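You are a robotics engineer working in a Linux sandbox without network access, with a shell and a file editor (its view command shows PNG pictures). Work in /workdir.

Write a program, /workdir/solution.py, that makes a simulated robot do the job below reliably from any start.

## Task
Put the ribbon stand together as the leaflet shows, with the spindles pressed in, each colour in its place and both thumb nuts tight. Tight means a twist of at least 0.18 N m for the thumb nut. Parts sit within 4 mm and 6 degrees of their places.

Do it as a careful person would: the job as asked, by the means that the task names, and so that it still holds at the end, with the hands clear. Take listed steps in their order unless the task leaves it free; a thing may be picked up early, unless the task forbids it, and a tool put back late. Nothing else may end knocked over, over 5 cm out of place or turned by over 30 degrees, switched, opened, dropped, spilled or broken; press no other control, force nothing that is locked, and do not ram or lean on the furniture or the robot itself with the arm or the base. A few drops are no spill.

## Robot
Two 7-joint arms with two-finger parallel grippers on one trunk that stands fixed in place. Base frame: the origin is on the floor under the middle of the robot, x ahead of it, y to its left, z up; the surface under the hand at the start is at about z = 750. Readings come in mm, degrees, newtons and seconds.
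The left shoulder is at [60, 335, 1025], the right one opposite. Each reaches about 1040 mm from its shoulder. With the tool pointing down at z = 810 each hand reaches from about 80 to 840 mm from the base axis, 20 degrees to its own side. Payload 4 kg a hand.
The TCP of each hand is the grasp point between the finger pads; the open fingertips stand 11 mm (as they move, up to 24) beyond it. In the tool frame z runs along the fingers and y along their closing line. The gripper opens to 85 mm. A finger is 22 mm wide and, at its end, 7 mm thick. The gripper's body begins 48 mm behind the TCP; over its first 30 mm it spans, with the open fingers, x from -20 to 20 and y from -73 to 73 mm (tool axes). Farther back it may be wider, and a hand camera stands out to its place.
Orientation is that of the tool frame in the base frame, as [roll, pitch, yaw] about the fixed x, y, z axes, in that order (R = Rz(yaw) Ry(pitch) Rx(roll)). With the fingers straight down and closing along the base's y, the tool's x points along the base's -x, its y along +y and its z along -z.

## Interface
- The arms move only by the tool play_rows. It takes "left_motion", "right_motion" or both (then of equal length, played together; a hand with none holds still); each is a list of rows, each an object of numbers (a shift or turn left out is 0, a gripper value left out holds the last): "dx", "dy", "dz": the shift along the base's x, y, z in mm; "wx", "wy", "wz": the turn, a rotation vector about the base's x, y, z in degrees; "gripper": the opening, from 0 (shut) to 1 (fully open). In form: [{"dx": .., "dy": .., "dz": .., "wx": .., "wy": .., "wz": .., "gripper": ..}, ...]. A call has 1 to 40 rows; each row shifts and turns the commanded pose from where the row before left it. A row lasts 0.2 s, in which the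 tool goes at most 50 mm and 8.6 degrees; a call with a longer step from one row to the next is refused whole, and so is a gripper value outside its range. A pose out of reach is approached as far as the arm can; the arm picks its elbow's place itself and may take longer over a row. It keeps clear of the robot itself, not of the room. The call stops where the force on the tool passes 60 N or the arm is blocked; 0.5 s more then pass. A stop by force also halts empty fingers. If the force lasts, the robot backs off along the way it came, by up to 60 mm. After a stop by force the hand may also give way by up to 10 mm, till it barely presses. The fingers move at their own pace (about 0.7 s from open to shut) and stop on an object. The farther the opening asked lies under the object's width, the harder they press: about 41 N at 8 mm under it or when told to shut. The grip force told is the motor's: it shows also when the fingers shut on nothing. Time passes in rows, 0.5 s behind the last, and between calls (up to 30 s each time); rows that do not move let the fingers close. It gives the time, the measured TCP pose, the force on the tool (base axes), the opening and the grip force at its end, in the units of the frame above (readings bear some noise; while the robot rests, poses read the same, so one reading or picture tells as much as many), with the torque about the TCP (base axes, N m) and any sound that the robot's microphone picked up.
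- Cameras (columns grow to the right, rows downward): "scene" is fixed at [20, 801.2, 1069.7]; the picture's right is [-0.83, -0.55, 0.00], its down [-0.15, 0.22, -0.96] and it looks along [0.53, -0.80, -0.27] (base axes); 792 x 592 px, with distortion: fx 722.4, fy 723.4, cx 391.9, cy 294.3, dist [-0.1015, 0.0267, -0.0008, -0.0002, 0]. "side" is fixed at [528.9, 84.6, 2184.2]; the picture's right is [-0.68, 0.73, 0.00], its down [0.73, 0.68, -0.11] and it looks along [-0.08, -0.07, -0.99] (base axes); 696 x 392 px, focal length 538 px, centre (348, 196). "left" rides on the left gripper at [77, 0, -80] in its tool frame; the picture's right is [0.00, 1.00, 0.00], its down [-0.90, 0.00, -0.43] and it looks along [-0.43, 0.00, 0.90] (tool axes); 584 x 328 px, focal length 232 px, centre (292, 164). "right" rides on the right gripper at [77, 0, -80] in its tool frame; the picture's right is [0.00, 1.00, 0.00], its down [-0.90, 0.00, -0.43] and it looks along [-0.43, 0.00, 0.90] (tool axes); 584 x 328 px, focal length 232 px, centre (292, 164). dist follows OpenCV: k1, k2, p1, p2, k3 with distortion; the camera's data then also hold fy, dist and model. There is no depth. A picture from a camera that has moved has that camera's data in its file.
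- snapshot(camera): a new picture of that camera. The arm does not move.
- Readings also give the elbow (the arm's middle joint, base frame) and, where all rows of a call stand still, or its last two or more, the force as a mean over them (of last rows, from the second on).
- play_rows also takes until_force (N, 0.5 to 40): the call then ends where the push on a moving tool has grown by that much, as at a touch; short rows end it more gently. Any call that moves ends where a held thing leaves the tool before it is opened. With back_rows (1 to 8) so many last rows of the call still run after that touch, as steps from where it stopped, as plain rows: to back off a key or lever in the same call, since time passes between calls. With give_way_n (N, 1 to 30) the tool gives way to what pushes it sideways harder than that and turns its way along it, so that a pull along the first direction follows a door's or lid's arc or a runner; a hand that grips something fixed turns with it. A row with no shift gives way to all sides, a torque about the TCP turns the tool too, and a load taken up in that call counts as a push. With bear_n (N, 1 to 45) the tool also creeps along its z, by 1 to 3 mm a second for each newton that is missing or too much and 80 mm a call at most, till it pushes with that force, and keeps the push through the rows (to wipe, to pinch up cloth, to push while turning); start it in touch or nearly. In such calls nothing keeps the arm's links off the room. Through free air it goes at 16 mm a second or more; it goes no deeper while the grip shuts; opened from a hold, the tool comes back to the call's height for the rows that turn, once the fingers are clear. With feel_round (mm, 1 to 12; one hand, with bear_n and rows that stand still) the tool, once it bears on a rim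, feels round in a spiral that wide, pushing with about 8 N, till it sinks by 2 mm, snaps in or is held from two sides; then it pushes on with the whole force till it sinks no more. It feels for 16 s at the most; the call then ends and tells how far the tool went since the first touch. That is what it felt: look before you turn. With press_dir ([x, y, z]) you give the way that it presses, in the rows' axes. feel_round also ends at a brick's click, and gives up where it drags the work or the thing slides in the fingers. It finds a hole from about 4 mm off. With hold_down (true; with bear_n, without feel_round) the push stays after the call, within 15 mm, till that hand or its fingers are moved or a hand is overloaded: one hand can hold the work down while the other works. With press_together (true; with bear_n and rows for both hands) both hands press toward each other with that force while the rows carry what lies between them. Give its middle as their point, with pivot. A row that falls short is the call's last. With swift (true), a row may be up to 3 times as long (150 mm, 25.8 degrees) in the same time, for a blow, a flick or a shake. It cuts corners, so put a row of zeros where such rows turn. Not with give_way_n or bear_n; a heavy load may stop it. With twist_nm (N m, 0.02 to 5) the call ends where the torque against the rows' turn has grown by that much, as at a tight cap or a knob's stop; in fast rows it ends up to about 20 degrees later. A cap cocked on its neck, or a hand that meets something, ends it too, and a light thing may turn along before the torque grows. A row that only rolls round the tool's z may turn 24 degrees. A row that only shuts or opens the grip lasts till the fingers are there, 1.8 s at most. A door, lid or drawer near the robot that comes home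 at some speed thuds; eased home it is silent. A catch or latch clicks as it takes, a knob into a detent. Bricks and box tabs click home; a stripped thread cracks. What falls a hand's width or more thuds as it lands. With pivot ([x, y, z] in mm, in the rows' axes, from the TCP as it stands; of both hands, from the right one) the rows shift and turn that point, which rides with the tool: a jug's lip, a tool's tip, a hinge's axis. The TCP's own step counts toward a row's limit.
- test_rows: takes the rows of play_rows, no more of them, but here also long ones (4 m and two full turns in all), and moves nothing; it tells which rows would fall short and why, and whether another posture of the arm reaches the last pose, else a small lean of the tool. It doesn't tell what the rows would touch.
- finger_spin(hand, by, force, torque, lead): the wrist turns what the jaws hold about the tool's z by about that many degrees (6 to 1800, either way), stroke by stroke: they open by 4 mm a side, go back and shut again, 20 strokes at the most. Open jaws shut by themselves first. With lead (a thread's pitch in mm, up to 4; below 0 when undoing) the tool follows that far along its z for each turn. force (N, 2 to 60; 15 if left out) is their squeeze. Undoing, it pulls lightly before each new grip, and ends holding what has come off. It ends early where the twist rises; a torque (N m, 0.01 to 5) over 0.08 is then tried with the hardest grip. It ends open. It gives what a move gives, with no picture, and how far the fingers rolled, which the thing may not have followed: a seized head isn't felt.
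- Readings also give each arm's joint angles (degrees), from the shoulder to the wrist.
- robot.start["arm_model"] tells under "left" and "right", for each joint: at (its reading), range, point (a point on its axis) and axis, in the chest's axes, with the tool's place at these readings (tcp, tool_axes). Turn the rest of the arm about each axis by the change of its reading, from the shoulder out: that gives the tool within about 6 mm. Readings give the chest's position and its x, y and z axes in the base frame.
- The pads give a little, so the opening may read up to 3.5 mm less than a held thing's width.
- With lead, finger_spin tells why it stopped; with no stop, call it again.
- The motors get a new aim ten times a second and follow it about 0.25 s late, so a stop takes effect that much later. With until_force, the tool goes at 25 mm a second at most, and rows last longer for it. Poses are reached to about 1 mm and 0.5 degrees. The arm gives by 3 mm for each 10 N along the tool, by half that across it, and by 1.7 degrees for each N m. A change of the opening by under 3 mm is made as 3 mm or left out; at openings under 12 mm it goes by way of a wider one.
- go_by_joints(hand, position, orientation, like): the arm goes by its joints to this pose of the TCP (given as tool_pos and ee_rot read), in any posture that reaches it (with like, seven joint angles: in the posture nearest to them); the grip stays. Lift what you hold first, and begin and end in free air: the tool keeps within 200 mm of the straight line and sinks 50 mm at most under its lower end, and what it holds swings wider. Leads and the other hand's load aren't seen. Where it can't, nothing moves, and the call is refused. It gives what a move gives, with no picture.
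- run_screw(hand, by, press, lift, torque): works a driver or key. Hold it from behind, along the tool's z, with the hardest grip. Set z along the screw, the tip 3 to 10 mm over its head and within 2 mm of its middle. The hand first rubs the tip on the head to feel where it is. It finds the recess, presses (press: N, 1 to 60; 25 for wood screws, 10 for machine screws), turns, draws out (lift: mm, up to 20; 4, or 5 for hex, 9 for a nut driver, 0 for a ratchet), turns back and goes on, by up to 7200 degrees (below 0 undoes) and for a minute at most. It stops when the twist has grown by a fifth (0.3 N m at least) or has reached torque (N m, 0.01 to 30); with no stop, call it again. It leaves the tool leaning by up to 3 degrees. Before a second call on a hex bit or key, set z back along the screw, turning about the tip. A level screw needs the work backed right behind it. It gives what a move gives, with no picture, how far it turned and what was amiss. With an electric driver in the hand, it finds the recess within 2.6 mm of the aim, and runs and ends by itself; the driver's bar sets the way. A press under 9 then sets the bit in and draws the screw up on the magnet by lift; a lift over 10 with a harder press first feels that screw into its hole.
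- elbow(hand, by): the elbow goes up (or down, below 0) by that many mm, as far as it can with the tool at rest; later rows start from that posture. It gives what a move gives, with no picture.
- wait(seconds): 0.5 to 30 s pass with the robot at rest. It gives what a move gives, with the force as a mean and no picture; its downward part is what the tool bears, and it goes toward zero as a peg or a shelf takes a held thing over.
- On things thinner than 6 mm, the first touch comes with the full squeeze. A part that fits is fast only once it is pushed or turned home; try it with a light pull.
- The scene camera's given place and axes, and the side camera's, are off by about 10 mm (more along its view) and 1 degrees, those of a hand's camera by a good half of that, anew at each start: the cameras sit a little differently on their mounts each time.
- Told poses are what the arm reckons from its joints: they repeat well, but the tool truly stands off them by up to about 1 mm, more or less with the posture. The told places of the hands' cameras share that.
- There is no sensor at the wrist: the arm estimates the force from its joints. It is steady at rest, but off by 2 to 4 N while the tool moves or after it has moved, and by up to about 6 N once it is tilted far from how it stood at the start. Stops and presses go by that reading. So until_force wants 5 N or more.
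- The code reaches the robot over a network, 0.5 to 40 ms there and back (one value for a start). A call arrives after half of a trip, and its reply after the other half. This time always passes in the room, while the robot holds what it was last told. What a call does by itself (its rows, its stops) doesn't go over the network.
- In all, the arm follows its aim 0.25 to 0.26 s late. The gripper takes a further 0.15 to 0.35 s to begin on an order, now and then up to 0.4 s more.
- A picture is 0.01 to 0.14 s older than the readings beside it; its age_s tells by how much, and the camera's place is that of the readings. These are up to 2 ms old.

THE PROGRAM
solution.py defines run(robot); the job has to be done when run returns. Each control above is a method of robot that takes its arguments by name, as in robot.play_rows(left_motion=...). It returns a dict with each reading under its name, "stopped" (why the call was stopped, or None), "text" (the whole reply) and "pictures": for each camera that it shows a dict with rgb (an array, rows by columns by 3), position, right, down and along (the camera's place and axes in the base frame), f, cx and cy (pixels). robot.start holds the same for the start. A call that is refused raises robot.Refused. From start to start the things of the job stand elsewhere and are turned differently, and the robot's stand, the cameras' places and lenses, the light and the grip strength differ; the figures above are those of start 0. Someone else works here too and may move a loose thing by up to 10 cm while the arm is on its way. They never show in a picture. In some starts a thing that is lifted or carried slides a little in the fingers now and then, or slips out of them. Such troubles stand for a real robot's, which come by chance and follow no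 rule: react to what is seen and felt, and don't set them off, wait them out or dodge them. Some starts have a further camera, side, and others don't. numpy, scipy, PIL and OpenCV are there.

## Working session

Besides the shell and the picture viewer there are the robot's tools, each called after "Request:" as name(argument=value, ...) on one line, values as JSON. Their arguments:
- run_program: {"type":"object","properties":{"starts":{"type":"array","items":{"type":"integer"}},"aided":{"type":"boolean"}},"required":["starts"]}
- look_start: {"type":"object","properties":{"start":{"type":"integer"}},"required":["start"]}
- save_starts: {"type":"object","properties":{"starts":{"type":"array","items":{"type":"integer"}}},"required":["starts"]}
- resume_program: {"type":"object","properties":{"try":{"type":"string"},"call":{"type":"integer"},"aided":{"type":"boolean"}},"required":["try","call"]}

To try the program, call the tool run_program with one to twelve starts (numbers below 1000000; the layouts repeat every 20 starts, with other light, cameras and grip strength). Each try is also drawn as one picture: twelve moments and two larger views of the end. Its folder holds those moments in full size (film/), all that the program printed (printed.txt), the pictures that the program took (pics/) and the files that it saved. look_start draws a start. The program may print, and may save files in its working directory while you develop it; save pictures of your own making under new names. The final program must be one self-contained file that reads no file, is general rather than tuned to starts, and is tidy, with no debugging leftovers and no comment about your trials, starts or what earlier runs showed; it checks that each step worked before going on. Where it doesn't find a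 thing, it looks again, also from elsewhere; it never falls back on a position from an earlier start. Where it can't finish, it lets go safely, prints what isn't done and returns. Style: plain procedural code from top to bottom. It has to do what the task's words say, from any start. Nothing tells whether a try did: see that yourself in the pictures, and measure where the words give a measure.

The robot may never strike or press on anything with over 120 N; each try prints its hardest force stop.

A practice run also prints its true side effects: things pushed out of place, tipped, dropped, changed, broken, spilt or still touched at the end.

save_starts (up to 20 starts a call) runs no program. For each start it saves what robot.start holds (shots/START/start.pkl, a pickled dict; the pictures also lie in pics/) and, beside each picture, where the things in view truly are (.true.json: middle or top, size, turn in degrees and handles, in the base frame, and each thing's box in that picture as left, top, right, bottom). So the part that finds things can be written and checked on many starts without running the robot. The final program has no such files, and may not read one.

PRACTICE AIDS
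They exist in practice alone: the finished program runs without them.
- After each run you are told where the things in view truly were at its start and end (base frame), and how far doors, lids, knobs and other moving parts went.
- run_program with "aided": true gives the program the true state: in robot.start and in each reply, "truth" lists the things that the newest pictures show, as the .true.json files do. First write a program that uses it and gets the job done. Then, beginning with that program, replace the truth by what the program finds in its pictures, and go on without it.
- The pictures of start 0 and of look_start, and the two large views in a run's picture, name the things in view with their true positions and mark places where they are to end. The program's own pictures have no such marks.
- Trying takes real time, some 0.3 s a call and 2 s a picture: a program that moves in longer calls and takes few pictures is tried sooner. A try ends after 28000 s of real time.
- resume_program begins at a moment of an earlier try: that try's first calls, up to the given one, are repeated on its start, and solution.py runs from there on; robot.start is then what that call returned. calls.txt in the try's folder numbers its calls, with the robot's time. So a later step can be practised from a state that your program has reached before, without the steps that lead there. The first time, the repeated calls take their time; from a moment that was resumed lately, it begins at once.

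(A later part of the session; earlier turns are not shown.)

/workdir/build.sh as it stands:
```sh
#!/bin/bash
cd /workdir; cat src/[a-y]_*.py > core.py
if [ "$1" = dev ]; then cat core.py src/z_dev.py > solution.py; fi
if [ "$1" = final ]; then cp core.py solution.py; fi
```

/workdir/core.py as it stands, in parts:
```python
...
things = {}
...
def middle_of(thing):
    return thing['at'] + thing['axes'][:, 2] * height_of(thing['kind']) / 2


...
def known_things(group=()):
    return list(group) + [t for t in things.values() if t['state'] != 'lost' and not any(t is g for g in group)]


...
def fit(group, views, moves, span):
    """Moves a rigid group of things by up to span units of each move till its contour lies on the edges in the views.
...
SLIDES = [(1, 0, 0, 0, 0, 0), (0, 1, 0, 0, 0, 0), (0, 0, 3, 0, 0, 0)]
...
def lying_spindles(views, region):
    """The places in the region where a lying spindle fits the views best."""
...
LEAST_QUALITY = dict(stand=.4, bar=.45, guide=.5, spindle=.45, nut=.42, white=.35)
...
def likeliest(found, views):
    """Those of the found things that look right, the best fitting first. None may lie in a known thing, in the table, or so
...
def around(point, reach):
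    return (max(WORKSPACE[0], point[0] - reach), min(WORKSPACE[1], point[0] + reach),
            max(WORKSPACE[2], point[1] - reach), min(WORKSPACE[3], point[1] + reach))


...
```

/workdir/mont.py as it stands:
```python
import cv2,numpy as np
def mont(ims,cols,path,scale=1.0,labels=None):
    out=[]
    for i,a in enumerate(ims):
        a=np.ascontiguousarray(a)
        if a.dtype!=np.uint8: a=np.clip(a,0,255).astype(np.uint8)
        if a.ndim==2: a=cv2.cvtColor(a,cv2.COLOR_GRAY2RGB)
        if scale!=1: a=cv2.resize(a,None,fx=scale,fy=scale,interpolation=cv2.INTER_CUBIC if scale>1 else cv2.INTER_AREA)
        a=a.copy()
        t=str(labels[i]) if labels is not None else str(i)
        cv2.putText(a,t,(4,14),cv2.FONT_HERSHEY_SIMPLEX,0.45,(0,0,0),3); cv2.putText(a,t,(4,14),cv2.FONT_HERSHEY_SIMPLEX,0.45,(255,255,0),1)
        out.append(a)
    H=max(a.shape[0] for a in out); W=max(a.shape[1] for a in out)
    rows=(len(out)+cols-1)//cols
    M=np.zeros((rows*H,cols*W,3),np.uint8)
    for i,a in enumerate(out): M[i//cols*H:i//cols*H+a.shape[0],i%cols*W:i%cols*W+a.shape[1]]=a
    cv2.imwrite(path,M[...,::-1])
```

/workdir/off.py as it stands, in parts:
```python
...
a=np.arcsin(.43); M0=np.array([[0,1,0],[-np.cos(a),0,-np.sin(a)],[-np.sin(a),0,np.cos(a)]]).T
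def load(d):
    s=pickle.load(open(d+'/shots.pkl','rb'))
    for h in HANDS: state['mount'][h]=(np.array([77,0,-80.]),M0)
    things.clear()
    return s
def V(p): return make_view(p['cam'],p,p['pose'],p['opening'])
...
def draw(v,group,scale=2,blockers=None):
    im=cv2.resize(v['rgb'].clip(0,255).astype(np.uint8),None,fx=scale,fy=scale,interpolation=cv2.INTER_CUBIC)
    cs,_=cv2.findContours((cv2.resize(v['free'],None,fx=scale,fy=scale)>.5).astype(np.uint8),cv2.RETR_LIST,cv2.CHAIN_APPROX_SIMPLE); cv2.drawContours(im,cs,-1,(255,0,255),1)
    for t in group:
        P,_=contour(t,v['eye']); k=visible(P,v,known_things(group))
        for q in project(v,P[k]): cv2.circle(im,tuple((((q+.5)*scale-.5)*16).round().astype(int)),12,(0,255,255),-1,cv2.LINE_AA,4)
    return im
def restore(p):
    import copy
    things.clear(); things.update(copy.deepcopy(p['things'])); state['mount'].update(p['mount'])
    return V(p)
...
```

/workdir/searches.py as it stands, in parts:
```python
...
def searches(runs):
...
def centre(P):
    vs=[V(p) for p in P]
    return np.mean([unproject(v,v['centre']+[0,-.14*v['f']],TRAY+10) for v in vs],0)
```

```bash
cd /workdir; cat > t92.py <<'EOF'
from off import *
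ims=[];labs=[]
for run,t0,name in (('021_start87',249,'spindle 2'),('021_start87',255.5,'spindle 2'),('021_start94',330,'spindle 1'),('021_start94',337,'spindle 1'),('021_start91',90,'spindle 1'),('021_start91',97,'spindle 1')):
    s=load('runs/'+run); i=next(i for i,p in enumerate(s) if p['clock']>=t0); v=restore(s[i])
    ims.append(draw(v,[things[name]],scale=1)); labs.append(f'{run} {i}')
mont(ims,2,'v/a.png',1.2,labs)
EOF
python3 t92.py
```

```text
(no output)
```

View /workdir/v/a.png

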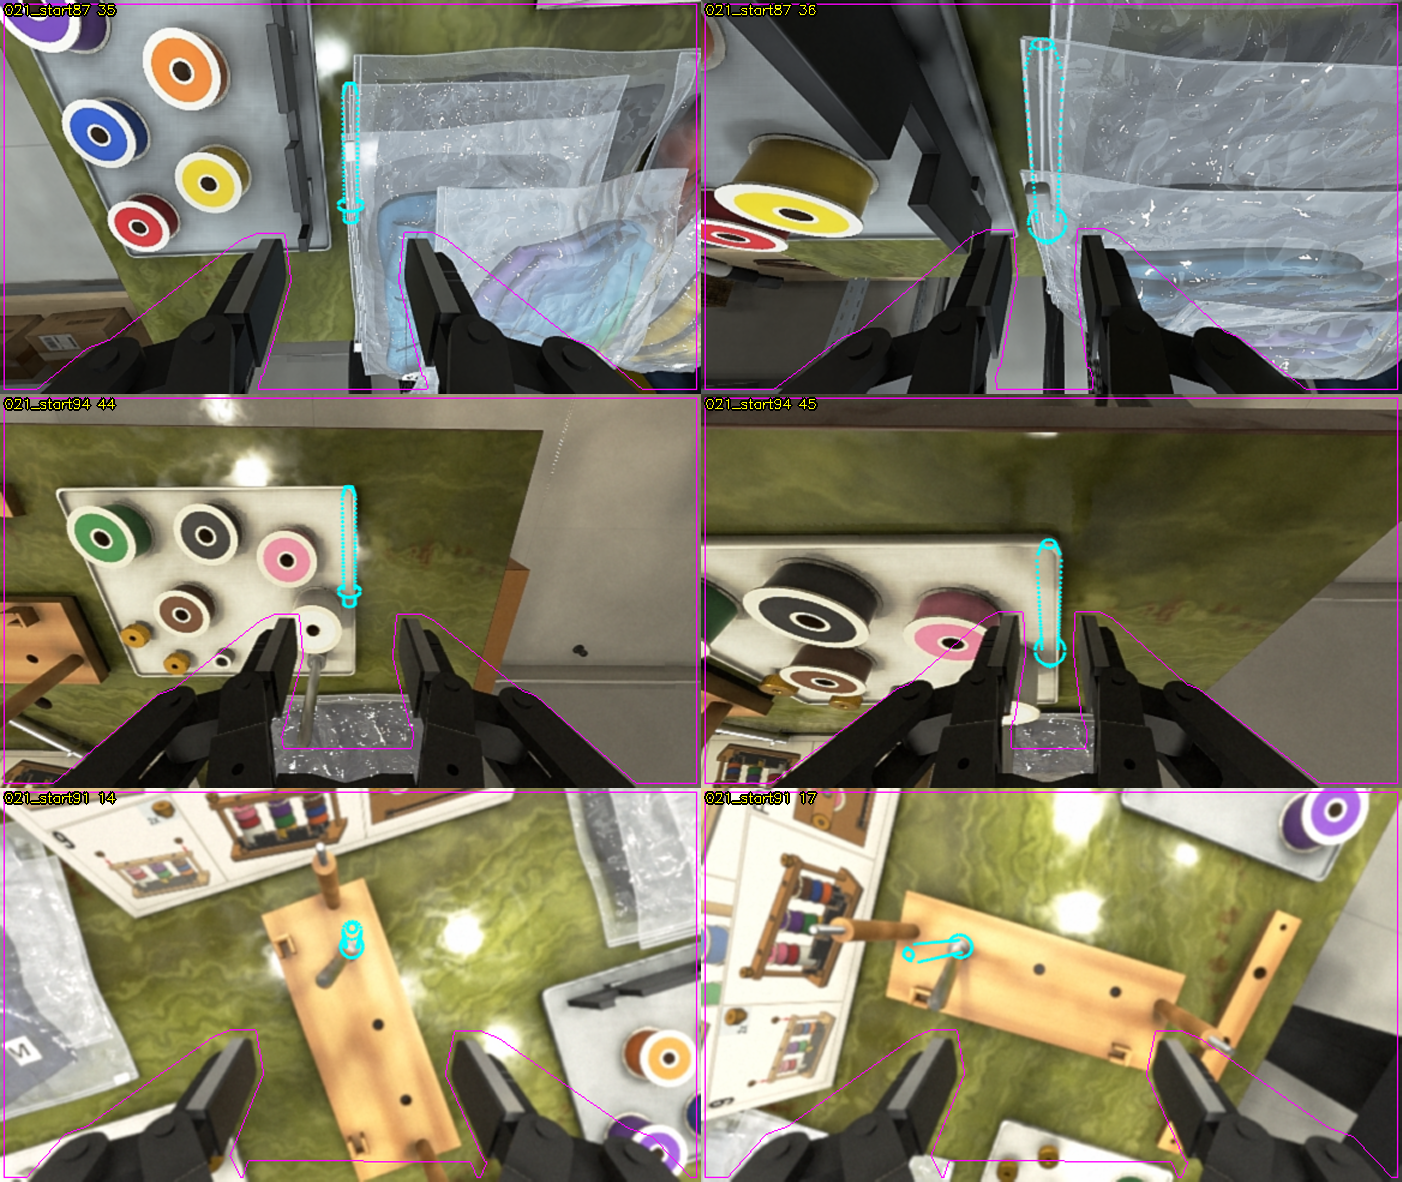

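```bash
cd /workdir; grep -nE "33[0-9]\.|34[0-9]\." runs/021_start80/calls.txt | cut -c1-200; head -3 runs/021_start80/calls.txt | cut -c1-200
```

```text
147:147 330.9 s play_rows
148:148 330.9 s snapshot
149:149 331.8 s play_rows
150:150 334.8 s play_rows
151:151 335.9 s play_rows
152:152 337.2 s play_rows
153:153 339.1 s play_rows
154:154 344.0 s play_rows
155:155 345.7 s play_rows
156:156 347.8 s play_rows
157:157 349.5 s play_rows
1 8.3 s go_by_joints
2 8.3 s snapshot
3 18.2 s go_by_joints
```

```bash
cd /workdir; cat > solution.py <<'EOF'
import numpy as np, pickle
def run(robot):
    S = []
    def snap():
        for c in ('scene', 'left'):
            S.append(robot.snapshot(camera=c)['pictures'][c]['rgb'])
    snap()
    r = robot.play_rows(left_motion=[{'dz': 147.8 / 6}] * 6 + [{}] * 2); snap()
    for i in range(3):
        r = robot.play_rows(left_motion=[{'dx': -120 / 15, 'dy': 512 / 15, 'wz': 74.4 / 15}] * 5 + [{}]); snap()
        print(r['left_tool_pos'], r['left_ft_force'], r.get('heard'))
    pickle.dump(S, open('S.pkl', 'wb'))
EOF
```

```text
(no output)
```

Request:
resume_program(try="021_start80", call=152)

```text
start 80: the program ran to its end; ended at 345 s after 14 calls; force stops 0; side effects: ribbon spindle1 is still touched; picture: runs/022_start80/film.png
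truly, at the start (base frame, mm): ribbon stand base middle [515.0, 0.0, 818.0], turned -90.0 degrees; white ribbon spool middle [462.0, 359.0, 775.0], turned -90.0 degrees; red ribbon spool middle [380.0, -403.0, 764.0], turned -90.0 degrees; pink ribbon spool middle [380.0, 403.0, 764.0], turned -90.0 degrees; yellow ribbon spool middle [484.0, -402.0, 768.0], turned 109.0 degrees; green ribbon spool middle [380.0, 227.0, 768.0], turned -90.0 degrees; purple ribbon spool middle [380.0, -227.0, 768.0], turned -90.0 degrees; black ribbon spool middle [380.0, 315.0, 764.0], turned -90.0 degrees; orange ribbon spool middle [462.0, -271.0, 764.0], turned -90.0 degrees; blue ribbon spool middle [380.0, -315.0, 764.0], turned -90.0 degrees; brown ribbon spool middle [462.0, 271.0, 764.0], turned -90.0 degrees; ribbon guide middle [538.0, -315.0, 774.0], turned -90.0 degrees; top bar middle [362.0, -10.0, 756.0], turned -92.0 degrees; spindle middle [530.0, 405.0, 813.0], turned -90.0 degrees; spindle middle [530.0, 350.0, 813.0], turned -90.0 degrees; spindle middle [530.0, 295.0, 813.0], turned -90.0 degrees
truly, at the end (base frame, mm): ribbon stand base middle [515.0, 0.0, 818.0], turned -90.0 degrees; white ribbon spool middle [450.0, 449.0, 775.0], turned -70.0 degrees; red ribbon spool middle [380.0, -403.0, 764.0], turned -90.0 degrees; pink ribbon spool middle [357.0, 462.0, 764.0], turned -70.0 degrees; yellow ribbon spool middle [484.0, -402.0, 768.0], turned 109.0 degrees; green ribbon spool middle [418.0, 297.0, 768.0], turned -70.0 degrees; purple ribbon spool middle [380.0, -227.0, 768.0], turned -90.0 degrees; black ribbon spool middle [388.0, 379.0, 764.0], turned -70.0 degrees; orange ribbon spool middle [462.0, -271.0, 764.0], turned -90.0 degrees;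 blue ribbon spool middle [380.0, -315.0, 764.0], turned -90.0 degrees; brown ribbon spool middle [479.0, 366.0, 764.0], turned -70.0 degrees; ribbon guide middle [538.0, -315.0, 774.0], turned -90.0 degrees; top bar middle [362.0, -10.0, 756.0], turned -92.0 degrees; spindle middle [491.0, 525.0, 814.0], turned -72.0 degrees; spindle middle [493.0, 528.0, 898.0], turned 36.0 degrees; spindle middle [533.0, 82.0, 817.0], turned -81.0 degrees
[570.9, 200.6, 945.6] [-1.3, -1.7, -0.1] None
[530.7, 370.8, 945.4] [-1.3, -0.3, 0.0] None
[492.7, 539.7, 946.9] [-0.2, -3.6, 3.2] None
```

```bash
cd /workdir; python3 -c "
import pickle; from mont import mont
S=pickle.load(open('runs/022_start80/S.pkl','rb'))
mont([S[i] for i in (0,2,6,8,1,3,7,9)],4,'v/a.png',.6)"; ./build.sh dev
```

```text
(no output)
```

View /workdir/v/a.png

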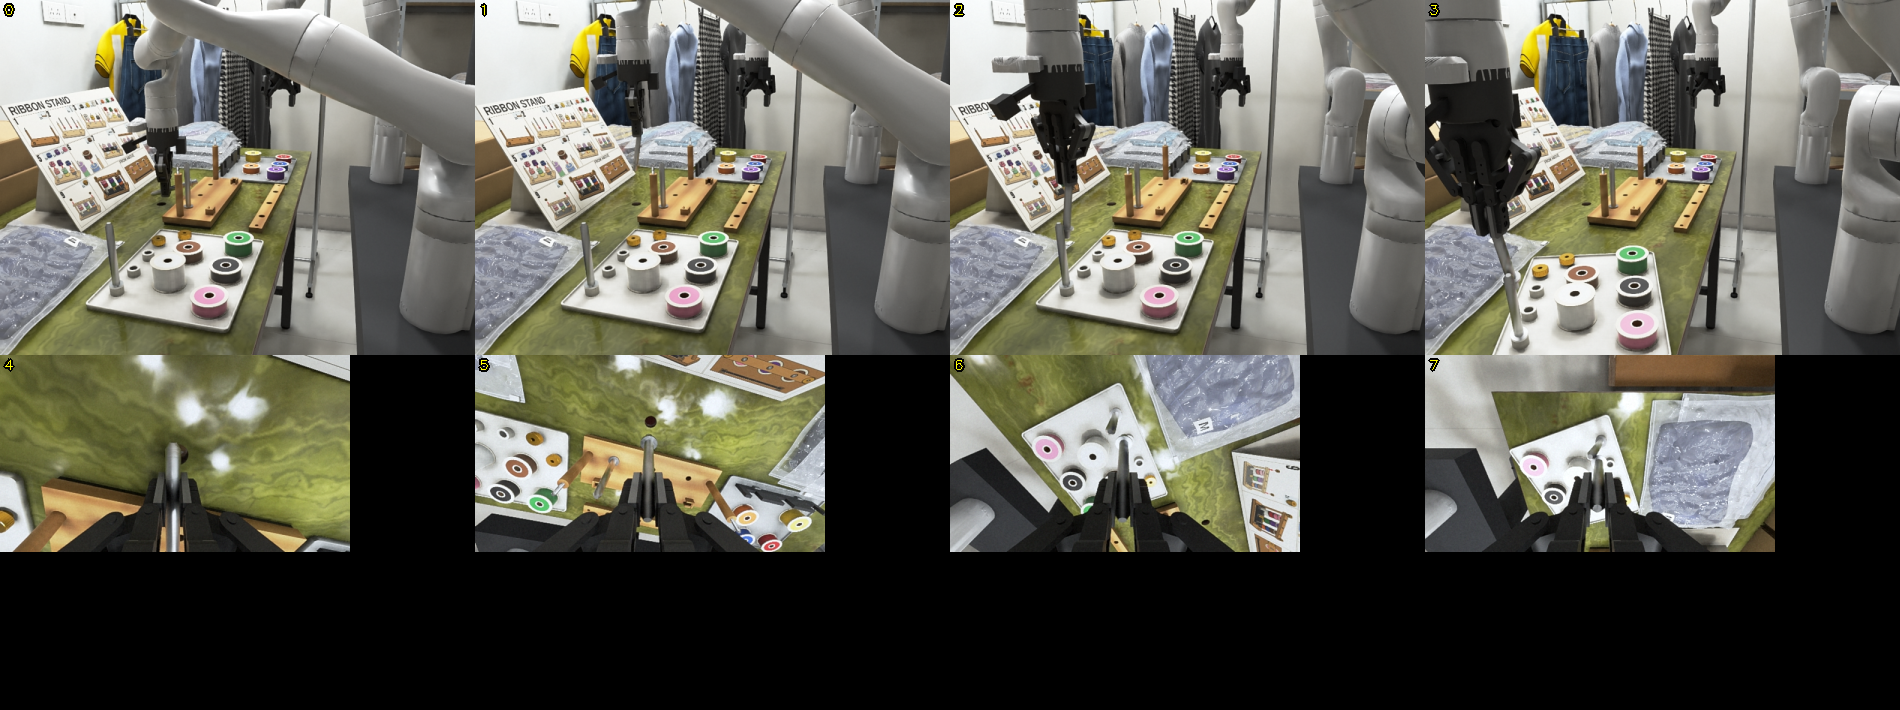

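```bash
cd /workdir; cat searches.py; echo ----; cat t83.py; nproc
```

```text
from off import *
import re
def searches(runs):
    for d in runs:
        s=load(d); lines=open(d+'/log.txt').read().split('\n')
        for i,l in enumerate(lines):
            if ' SEARCH ' in l:
                name=l.split('SEARCH ')[1]; ks=[]
                for m in lines[i+1:]:
                    if ' look ' in m: ks.append(int(m.split()[2]))
                    if re.match(r'\s*[\d.]+ [A-Z]{4}',m): break
                for k in range(0,len(ks)-3,4):
                    P=[s[j] for j in ks[k:k+4]]; key=name.split()[0]
                    T=list({tuple(t['centre']):t for p in P for t in p['truth'] or [] if key in t['name']}.values())
                    yield d[-2:]+'#%d'%ks[k],name,P,T,k
def centre(P):
    vs=[V(p) for p in P]
    return np.mean([unproject(v,v['centre']+[0,-.14*v['f']],TRAY+10) for v in vs],0)
----
from searches import *
import sys
for tag,name,P,T,k in searches(['runs/019_start'+r for r in sys.argv[2:]]):
    if sys.argv[1] not in name: continue
    if tag[:2] in('85','94') and int(tag[3:])>24: continue
    restore(P[0]); things[name]['state']='lost'; vs=[V(p) for p in P]; c=centre(P); reg=around(c,170)
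    if name=='white' and int(tag[3:])>100: continue
    known=[middle_of(t) for t in known_things()]
    T=[t for t in T if min(np.linalg.norm(m-t['centre']) for m in known)>12]
    f=lambda x:f"q{x['quality']:.2f} n{x['seen']} t{tilt_of(x):.0f} z{bottom_and_top(x)[0]:.0f} e{min([np.linalg.norm(middle_of(x)-t['centre']) for t in T],default=999):.0f}"
    t0=time.time(); found=find_fallen(things[name]['kind'],vs,reg)
    u=[]
    for x in found:
        if all(np.linalg.norm(middle_of(x)-middle_of(y))>6 for y in u): u.append(x)
    print(tag,f'{time.time()-t0:.0f}s',c.round()[:2],[(t['centre'],t['tilt']) for t in T],' | '.join(f(x) for x in u[:3]))
    sys.stdout.flush()
2
```

```bash
cd /workdir; cat > t93.py <<'EOF'
from searches import *
import sys, pickle
out=[]
for d in sys.argv[2:]:
    s=load(d); n0=next(i for i,p in enumerate(s) if p['tag']=='take'); cnt=0
    for tag,name,P,T,k in searches([d]):
        if 'spindle' not in name: continue
        cnt+=1
        if cnt>9: break
        restore(P[0]); things[name]['state']='lost'; vs=[V(p) for p in P]; c=centre(P); reg=around(c,170)
        sv=[V(p) for p in s[:n0]]
        known=[middle_of(t) for t in known_things()]
        T=[t for t in T if min(np.linalg.norm(m-t['centre']) for m in known)>12]
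        found=sorted(lying_spindles(vs,reg),key=weight,reverse=True)
        LEAST_QUALITY['spindle']=.3; found=likeliest(found,vs); LEAST_QUALITY['spindle']=.45
        u=[]
        for x in found:
            if all(np.linalg.norm(middle_of(x)-middle_of(y))>20 for y in u): u.append(x)
        for x in u[:5]:
            x['before']=fit([dict(x)],sv,SLIDES[:2],0)
            x['err']=min([np.linalg.norm(middle_of(x)-t['centre']) for t in T],default=999)
            x['tag']=d+tag; x['P']=[next(i for i,p in enumerate(s) if p is q) for q in P]; x['name']=name
        out.append((d,tag,name,c,T,u[:5]))
        print(d[5:],tag,c.round()[:2],[(t['centre'],t['tilt']) for t in T],' | '.join(f"q{x['quality']:.2f} n{x['seen']} b{x['before'][0]:.2f}/{x['before'][1]} e{x['err']:.0f}" for x in u[:3]),flush=True)
pickle.dump(out,open(sys.argv[1],'wb'))
EOF
export OMP_NUM_THREADS=1 OPENBLAS_NUM_THREADS=1
(python3 t93.py ph1.pkl runs/021_start{80,82,85,87,88,93,94} runs/019_start{80,82,85} > ph1.txt 2>&1 &) ; python3 t93.py ph2.pkl runs/021_start{99,81,84,91,96} runs/019_start{87,88,93,94,99} > ph2.txt 2>&1; sleep 45; cat ph1.txt ph2.txt | sed 's/_start//; s/\.0//g' | cut -c1-170
```

```text
Traceback (most recent call last):
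  File "/workdir/t93.py", line 22, in <module>
    x['tag']=d+tag; x['P']=[next(i for i,p in enumerate(s) if p is q) for q in P]; x['name']=name
                            ~~~~^^^^^^^^^^^^^^^^^^^^^^^^^^^^^^^^^^^^^
StopIteration
Traceback (most recent call last):
  File "/workdir/t93.py", line 22, in <module>
    x['tag']=d+tag; x['P']=[next(i for i,p in enumerate(s) if p is q) for q in P]; x['name']=name
                            ~~~~^^^^^^^^^^^^^^^^^^^^^^^^^^^^^^^^^^^^^
StopIteration
```

```bash
cd /workdir; sed -i "s/x\['P'\]=\[next(i for i,p in enumerate(s) if p is q) for q in P\]/x['P']=[next(i for i,p in enumerate(s) if p['clock']==q['clock']) for q in P]/" t93.py
export OMP_NUM_THREADS=1 OPENBLAS_NUM_THREADS=1
python3 t93.py ph1.pkl runs/021_start{80,82,85,87,88,93,94} runs/019_start{80,82,85} > ph1.txt 2>&1 & python3 t93.py ph2.pkl runs/021_start{99,81,84,91,96} runs/019_start{87,88,93,94,99} > ph2.txt 2>&1; wait; cat ph1.txt ph2.txt | sed 's/_start//; s/\.0\b//g' | cut -c1-170
```

```text
Still running in the background as job /tmp/bash_jobs.1000/b35b31db6d8b (pid 10466).
```

```bash
cd /workdir; cat ph1.txt ph2.txt | sed -E 's/_start//; s/\.0\b//g; s/ [0-9]+#/#/; s/\. +/ /g; s/\.\]/]/g; s/, /,/g' | cut -c1-150
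```

```text
02180#18 [532 93] [([439,18,770],105)] q0.60 n429 b0.15/457 e1 | q0.33 n368 b0.20/418 e26 | q0.37 n230 b0.31/315 e299
02180#33 [532 -0] [([593,18,770],106)] q0.60 n486 b0.18/411 e1 | q0.32 n482 b0.16/360 e20
02182#18 [531 296] [([487,391,763],93)] q0.58 n453 b0.08/645 e2 | q0.45 n292 b0.40/399 e208 | q0.37 n468 b0.14/639 e23
02182#30 [533 50] [([450,51,774],110)] q0.54 n448 b0.11/370 e1 | q0.31 n434 b0.25/760 e176
02182#42 [534 50] [([449,33,773],109)] q0.59 n451 b0.12/392 e1 | q0.36 n371 b0.15/344 e24 | q0.32 n463 b0.12/389 e21
02182#74 [532 245] [([532,244,813],0)] q0.39 n333 b0.37/571 e158 | q0.36 n396 b0.26/595 e163 | q0.32 n469 b0.18/570 e62
02185#21 [535 250] [([480,314,763],93)] q0.59 n442 b0.19/686 e2 | q0.38 n446 b0.19/691 e38 | q0.34 n469 b0.37/719 e122
02185#25 [522 382] [([480,314,763],93)] q0.47 n434 b0.44/514 e184 | q0.44 n474 b0.41/544 e165 | q0.39 n473 b0.35/516 e158
02185#29 [ 522 -198] [([480,314,763],93)] q0.50 n439 b0.42/525 e675 | q0.43 n478 b0.41/495 e651 | q0.41 n306 b0.31/563 e623
02185#33 [522 83] [([480,314,763],93)] q0.38 n427 b0.32/680 e133 | q0.39 n393 b0.20/657 e37 | q0.40 n319 b0.20/601 e65
02185#37 [442 394] [([480,314,763],93)] q0.45 n307 b0.43/531 e173 | q0.44 n245 b0.19/463 e17 | q0.43 n255 b0.43/468 e193
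02185#41 [ 427 -175] [([480,314,763],93)] q0.40 n442 b0.33/649 e489 | q0.37 n417 b0.21/615 e496 | q0.37 n429 b0.35/652 e501
02185#45 [395 63] [([480,314,763],93)] q0.38 n426 b0.15/402 e309 | q0.35 n329 b0.25/717 e126 | q0.30 n393 b0.19/375 e264
02185#53 [ 564 -362] [([480,314,763],93)] q0.50 n477 b0.38/519 e667 | q0.46 n474 b0.39/449 e717 | q0.46 n475 b0.38/490 e696
02185#57 [527 382] [([480,314,763],93)] q0.55 n406 b0.19/691 e1 | q0.46 n468 b0.44/457 e196 | q0.46 n435 b0.47/427 e216
02187#23 [631 250] [([603,319,763],93)] q0.49 n434 b0.10/600 e1 | q0.39 n432 b0.39/715 e148 | q0.36 n401 b0.35/745 e163
02187#27 [614 382] [([603,319,763],93)] q0.58 n436 b0.09/618 e1 | q0.43 n429 b0.40/446 e165 | q0.35 n474 b0.31/493 e151
02187#31 [ 614 -198] [([603,319,763],93)] q0.51 n364 b0.47/568 e646 | q0.51 n338 b0.44/611 e627 | q0.41 n451 b0.35/674 e496
02188#14 [632 244] [([540,269,763],87)] q0.58 n431 b0.22/600 e1 | q0.36 n458 b0.32/671 e20 | q0.42 n200 b0.30/559 e262
02188#35 [634 182] [([602,85,780],93)] q0.63 n468 b0.08/365 e1 | q0.40 n428 b0.35/632 e265 | q0.40 n446 b0.11/317 e22
02188#42 [601 85] [([610,97,780],93)] q0.65 n470 b0.10/366 e1 | q0.45 n206 b0.13/130 e32 | q0.33 n458 b0.09/288 e24
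02188#58 [630 441] [([603,515,765],90)] q0.55 n451 b0.11/582 e2 | q0.34 n475 b0.32/576 e175 | q0.33 n479 b0.20/699 e30
02193#21 [647 265] [([649,265,813],0)] q0.34 n442 b0.26/492 e78 | q0.33 n479 b0.25/525 e38 | q0.33 n402 b0.30/497 e138
02193#32 [624 369] [([624,369,813],0)] q0.43 n463 b0.38/565 e102 | q0.38 n473 b0.29/580 e57 | q0.37 n465 b0.36/549 e83
02194#14 [685 176] [([826,65,759],93)] q0.55 n255 b0.15/324 e4 | q0.33 n377 b0.23/556 e283 | q0.32 n288 b0.21/278 e23
02194#18 [681 552] [([826,65,759],93)] q0.46 n469 b0.42/451 e438 | q0.45 n436 b0.40/510 e389 | q0.44 n481 b0.45/476 e423
02194#22 [673 -31] [([826,65,759],93)] q0.43 n344 b0.14/347 e9 | q0.40 n373 b0.30/539 e280 | q0.44 n255 b0.14/244 e32
02194#26 [680 253] [([826,65,759],93)] q0.58 n238 b0.12/315 e8 | q0.43 n429 b0.31/656 e277 | q0.41 n451 b0.36/597 e237
02194#30 [531 552] [([826,65,759],93)] q0.49 n471 b0.49/478 e503 | q0.51 n343 b0.51/434 e470 | q0.33 n461 b0.27/559 e507
02194#34 [531 -28] [([826,65,759],93)] q0.35 n466 b0.28/749 e322 | q0.35 n432 b0.25/696 e346 | q0.35 n405 b0.22/737 e375
02194#38 [532 252] [([826,65,759],93)] q0.41 n479 b0.35/637 e247 | q0.40 n474 b0.30/604 e247 | q0.39 n386 b0.28/549 e217
01980#18 [532 107] [([532,108,830],0)] q0.43 n427 b0.30/597 e138 | q0.32 n424 b0.32/638 e123 | q0.37 n240 b0.29/332 e183
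01980#31 [531 257] [([500,329,763],93)] q0.66 n407 b0.10/588 e1 | q0.31 n379 b0.24/559 e74
01980#36 [538 91] [([500,329,763],93)] q0.54 n321 b0.12/616 e4 | q0.43 n405 b0.33/604 e104 | q0.37 n437 b0.29/588 e141
01980#40 [522 300] [([500,329,763],93)] q0.63 n450 b0.09/586 e1 | q0.48 n432 b0.46/449 e158 | q0.41 n448 b0.35/522 e134
01980#45 [536 94] [([500,329,763],93)] q0.63 n343 b0.11/585 e3 | q0.40 n427 b0.14/622 e33 | q0.37 n403 b0.10/637 e54
01980#49 [522 300] [([500,329,763],93)] q0.63 n439 b0.10/598 e1 | q0.37 n475 b0.42/556 e157 | q0.36 n482 b0.35/596 e162
01980#53 [535 89] [([500,329,763],93)] q0.53 n364 b0.10/595 e2 | q0.36 n398 b0.09/640 e50 | q0.36 n407 b0.11/610 e25
01980#66 [720 187] [([500,329,763],93)] 
01980#70 [522 300] [([500,329,763],93)] q0.64 n450 b0.10/588 e1 | q0.47 n440 b0.45/460 e155 | q0.43 n479 b0.44/532 e134
01982#17 [533 132] [([581,124,773],109)] q0.59 n482 b0.12/487 e1 | q0.33 n473 b0.10/428 e22 | q0.32 n390 b0.32/776 e160
01982#23 [583 121] [([590,120,771],106)] q0.58 n475 b0.11/534 e0 | q0.37 n467 b0.19/475 e24 | q0.35 n476 b0.12/432 e22
01982#36 [531 298] [([503,367,763],93)] q0.61 n449 b0.09/660 e1 | q0.46 n380 b0.18/565 e27 | q0.32 n476 b0.14/608 e43
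01982#49 [530 246] [([530,245,813],0)] q0.36 n431 b0.24/502 e64 | q0.35 n471 b0.22/572 e66 | q0.37 n396 b0.30/594 e163
01985#22 [530 80] [([518,109,777],90)] q0.61 n441 b0.19/460 e1 | q0.39 n423 b0.17/464 e24 | q0.46 n167 b0.13/172 e27
01985#26 [517 108] [([518,109,777],90)] q0.58 n447 b0.19/459 e1 | q0.34 n406 b0.15/451 e25 | q0.34 n364 b0.19/360 e41
01985#30 [514 107] [([518,109,777],90)] q0.53 n432 b0.18/462 e2 | q0.68 n45 b0.41/57 e29 | q0.33 n430 b0.16/455 e24
01985#34 [514 108] [([518,109,777],90)] q0.57 n449 b0.18/461 e1 | q0.35 n457 b0.21/543 e27 | q0.41 n205 b0.14/205 e30
01985#38 [514 108] [([518,109,777],90)] q0.60 n449 b0.19/462 e1 | q0.36 n409 b0.16/451 e25 | q0.33 n287 b0.16/313 e48
01985#42 [513 108] [([518,109,777],90)] q0.51 n420 b0.18/437 e6 | q0.32 n375 b0.13/343 e31 | q0.30 n353 b0.25/379 e33
01985#46 [514 108] [([518,109,777],90)] q0.61 n446 b0.19/458 e1 | q0.35 n457 b0.23/508 e22 | q0.35 n386 b0.18/359 e21
02199#14 [630 468] [([609,527,763],93)] q0.50 n405 b0.16/619 e9 | q0.46 n385 b0.48/551 e115 | q0.44 n408 b0.45/561 e104
02199#38 [512 427] [([540,472,763],93)] q0.65 n474 b0.03/698 e1 | q0.36 n487 b0.12/691 e32 | q0.36 n464 b0.06/697 e21
02181#14 [572 240] [([571,241,809],0)] q0.40 n476 b0.26/611 e65 | q0.45 n271 b0.36/284 e180 | q0.40 n358 b0.35/595 e137
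02181#28 [568 30] [([560,86,778],95)] q0.62 n450 b0.13/491 e1 | q0.35 n460 b0.12/487 e29 | q0.43 n233 b0.37/261 e186
02181#40 [567 30] [([497,36,780],93)] q0.62 n450 b0.12/300 e1 | q0.36 n444 b0.11/327 e21 | q0.38 n215 b0.36/322 e252
02181#54 [511 232] [([510,293,763],93)] q0.61 n454 b0.13/669 e0 | q0.41 n453 b0.23/624 e21 | q0.37 n467 b0.23/652 e22
02184#14 [495 321] [([475,323,809],0)] q0.41 n462 b0.38/625 e63 | q0.40 n457 b0.39/596 e55 | q0.39 n473 b0.35/677 e76
02184#25 [495 462] [([493,462,813],0)] q0.38 n453 b0.37/543 e119 | q0.37 n471 b0.26/545 e63 | q0.36 n390 b0.32/526 e169
02191#17 [715 22] [([748,12,824],19)] q0.34 n351 b0.21/67 e127 | q0.35 n280 b0.36/124 e171 | q0.32 n277 b0.23/113 e175
02191#21 [621 505] [([748,12,824],19)] q0.42 n467 b0.41/451 e453 | q0.40 n474 b0.37/417 e491 | q0.38 n472 b0.32/441 e468
02191#25 [620 -74] [([748,12,824],19)] q0.51 n385 b0.42/443 e277 | q0.41 n393 b0.37/581 e300 | q0.37 n447 b0.31/642 e248
02191#29 [621 205] [([748,12,824],19)] q0.41 n345 b0.36/498 e334 | q0.38 n431 b0.35/722 e275 | q0.38 n402 b0.32/715 e304
02191#33 [477 508] [([748,12,824],19)] q0.40 n468 b0.36/627 e503 | q0.35 n467 b0.29/521 e501 | q0.34 n454 b0.31/615 e481
02191#37 [471 -74] [([748,12,824],19)] q0.41 n341 b0.30/692 e258 | q0.35 n323 b0.28/625 e242
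02191#41 [484 201] [([748,12,824],19)] 
02191#49 [ 654 -239] [([748,12,824],19)] q0.49 n476 b0.47/570 e393 | q0.47 n468 b0.43/550 e437 | q0.44 n477 b0.46/505 e418
02191#53 [620 506] [([748,12,824],19)] q0.43 n472 b0.37/442 e486 | q0.42 n482 b0.38/419 e464 | q0.40 n473 b0.35/442 e439
02196#14 [683 260] [([682,260,809],0)] q0.35 n418 b0.32/583 e135 | q0.36 n259 b0.11/263 e69 | q0.31 n361 b0.13/395 e69
02196#32 [681 288] [([685,355,775],90)] q0.61 n472 b0.12/552 e2 | q0.43 n440 b0.23/543 e34 | q0.37 n478 b0.28/584 e39
01987#22 [634 82] [([625,112,777],90)] q0.48 n430 b0.15/559 e1 | q0.35 n317 b0.24/462 e26 | q0.42 n106 b0.16/168 e23
01987#37 [631 250] [([608,325,763],93)] q0.52 n451 b0.14/605 e1 | q0.41 n394 b0.35/674 e149 | q0.40 n378 b0.36/696 e159
01987#45 [585 531] [([584,531,759],93)] q0.43 n477 b0.10/371 e2 | q0.37 n447 b0.33/523 e173 | q0.36 n483 b0.32/375 e123
01987#56 [630 291] [([627,354,774],90)] q0.61 n474 b0.26/576 e2 | q0.39 n473 b0.26/594 e22 | q0.35 n469 b0.19/537 e21
01988#14 [633 244] [([566,288,764],94)] q0.59 n444 b0.20/628 e1 | q0.49 n294 b0.23/402 e26 | q0.39 n476 b0.39/638 e120
01993#23 [646 230] [([711,163,759],93)] q0.48 n473 b0.18/515 e2 | q0.37 n316 b0.37/538 e185 | q0.32 n399 b0.17/433 e21
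01993#34 [624 369] [([624,369,813],0)] q0.37 n429 b0.33/580 e138 | q0.37 n448 b0.38/503 e122 | q0.35 n480 b0.34/560 e118
01994#14 [685 176] [([743,113,768],109)] q0.58 n468 b0.31/383 e1 | q0.34 n446 b0.24/327 e21 | q0.39 n237 b0.38/465 e235
01994#19 [796 340] [([743,113,768],109)] q0.38 n477 b0.35/533 e237 | q0.36 n464 b0.38/328 e271 | q0.34 n482 b0.38/412 e263
01994#23 [769 206] [([743,113,768],109)] q0.62 n467 b0.30/384 e1
01994#27 [793 201] [([743,113,768],109)] q0.60 n445 b0.30/386 e1 | q0.32 n427 b0.25/341 e20
01994#31 [817 200] [([743,113,768],109)] q0.61 n416 b0.32/381 e1 | q0.33 n418 b0.29/340 e20
01994#35 [770 209] [([743,113,768],109)] q0.62 n466 b0.31/383 e1
01994#39 [794 207] [([743,113,768],109)] q0.61 n444 b0.32/384 e1 | q0.37 n389 b0.19/356 e21 | q0.33 n408 b0.24/324 e29
01994#43 [818 205] [([743,113,768],109)] q0.61 n418 b0.31/381 e1
01999#14 [630 419] [([629,420,813],0)] q0.40 n458 b0.38/529 e108 | q0.40 n412 b0.39/599 e113 | q0.38 n434 b0.31/500 e120
01999#34 [630 359] [([631,360,813],0)] q0.38 n468 b0.26/596 e66 | q0.44 n212 b0.40/539 e201 | q0.35 n413 b0.26/697 e146
```

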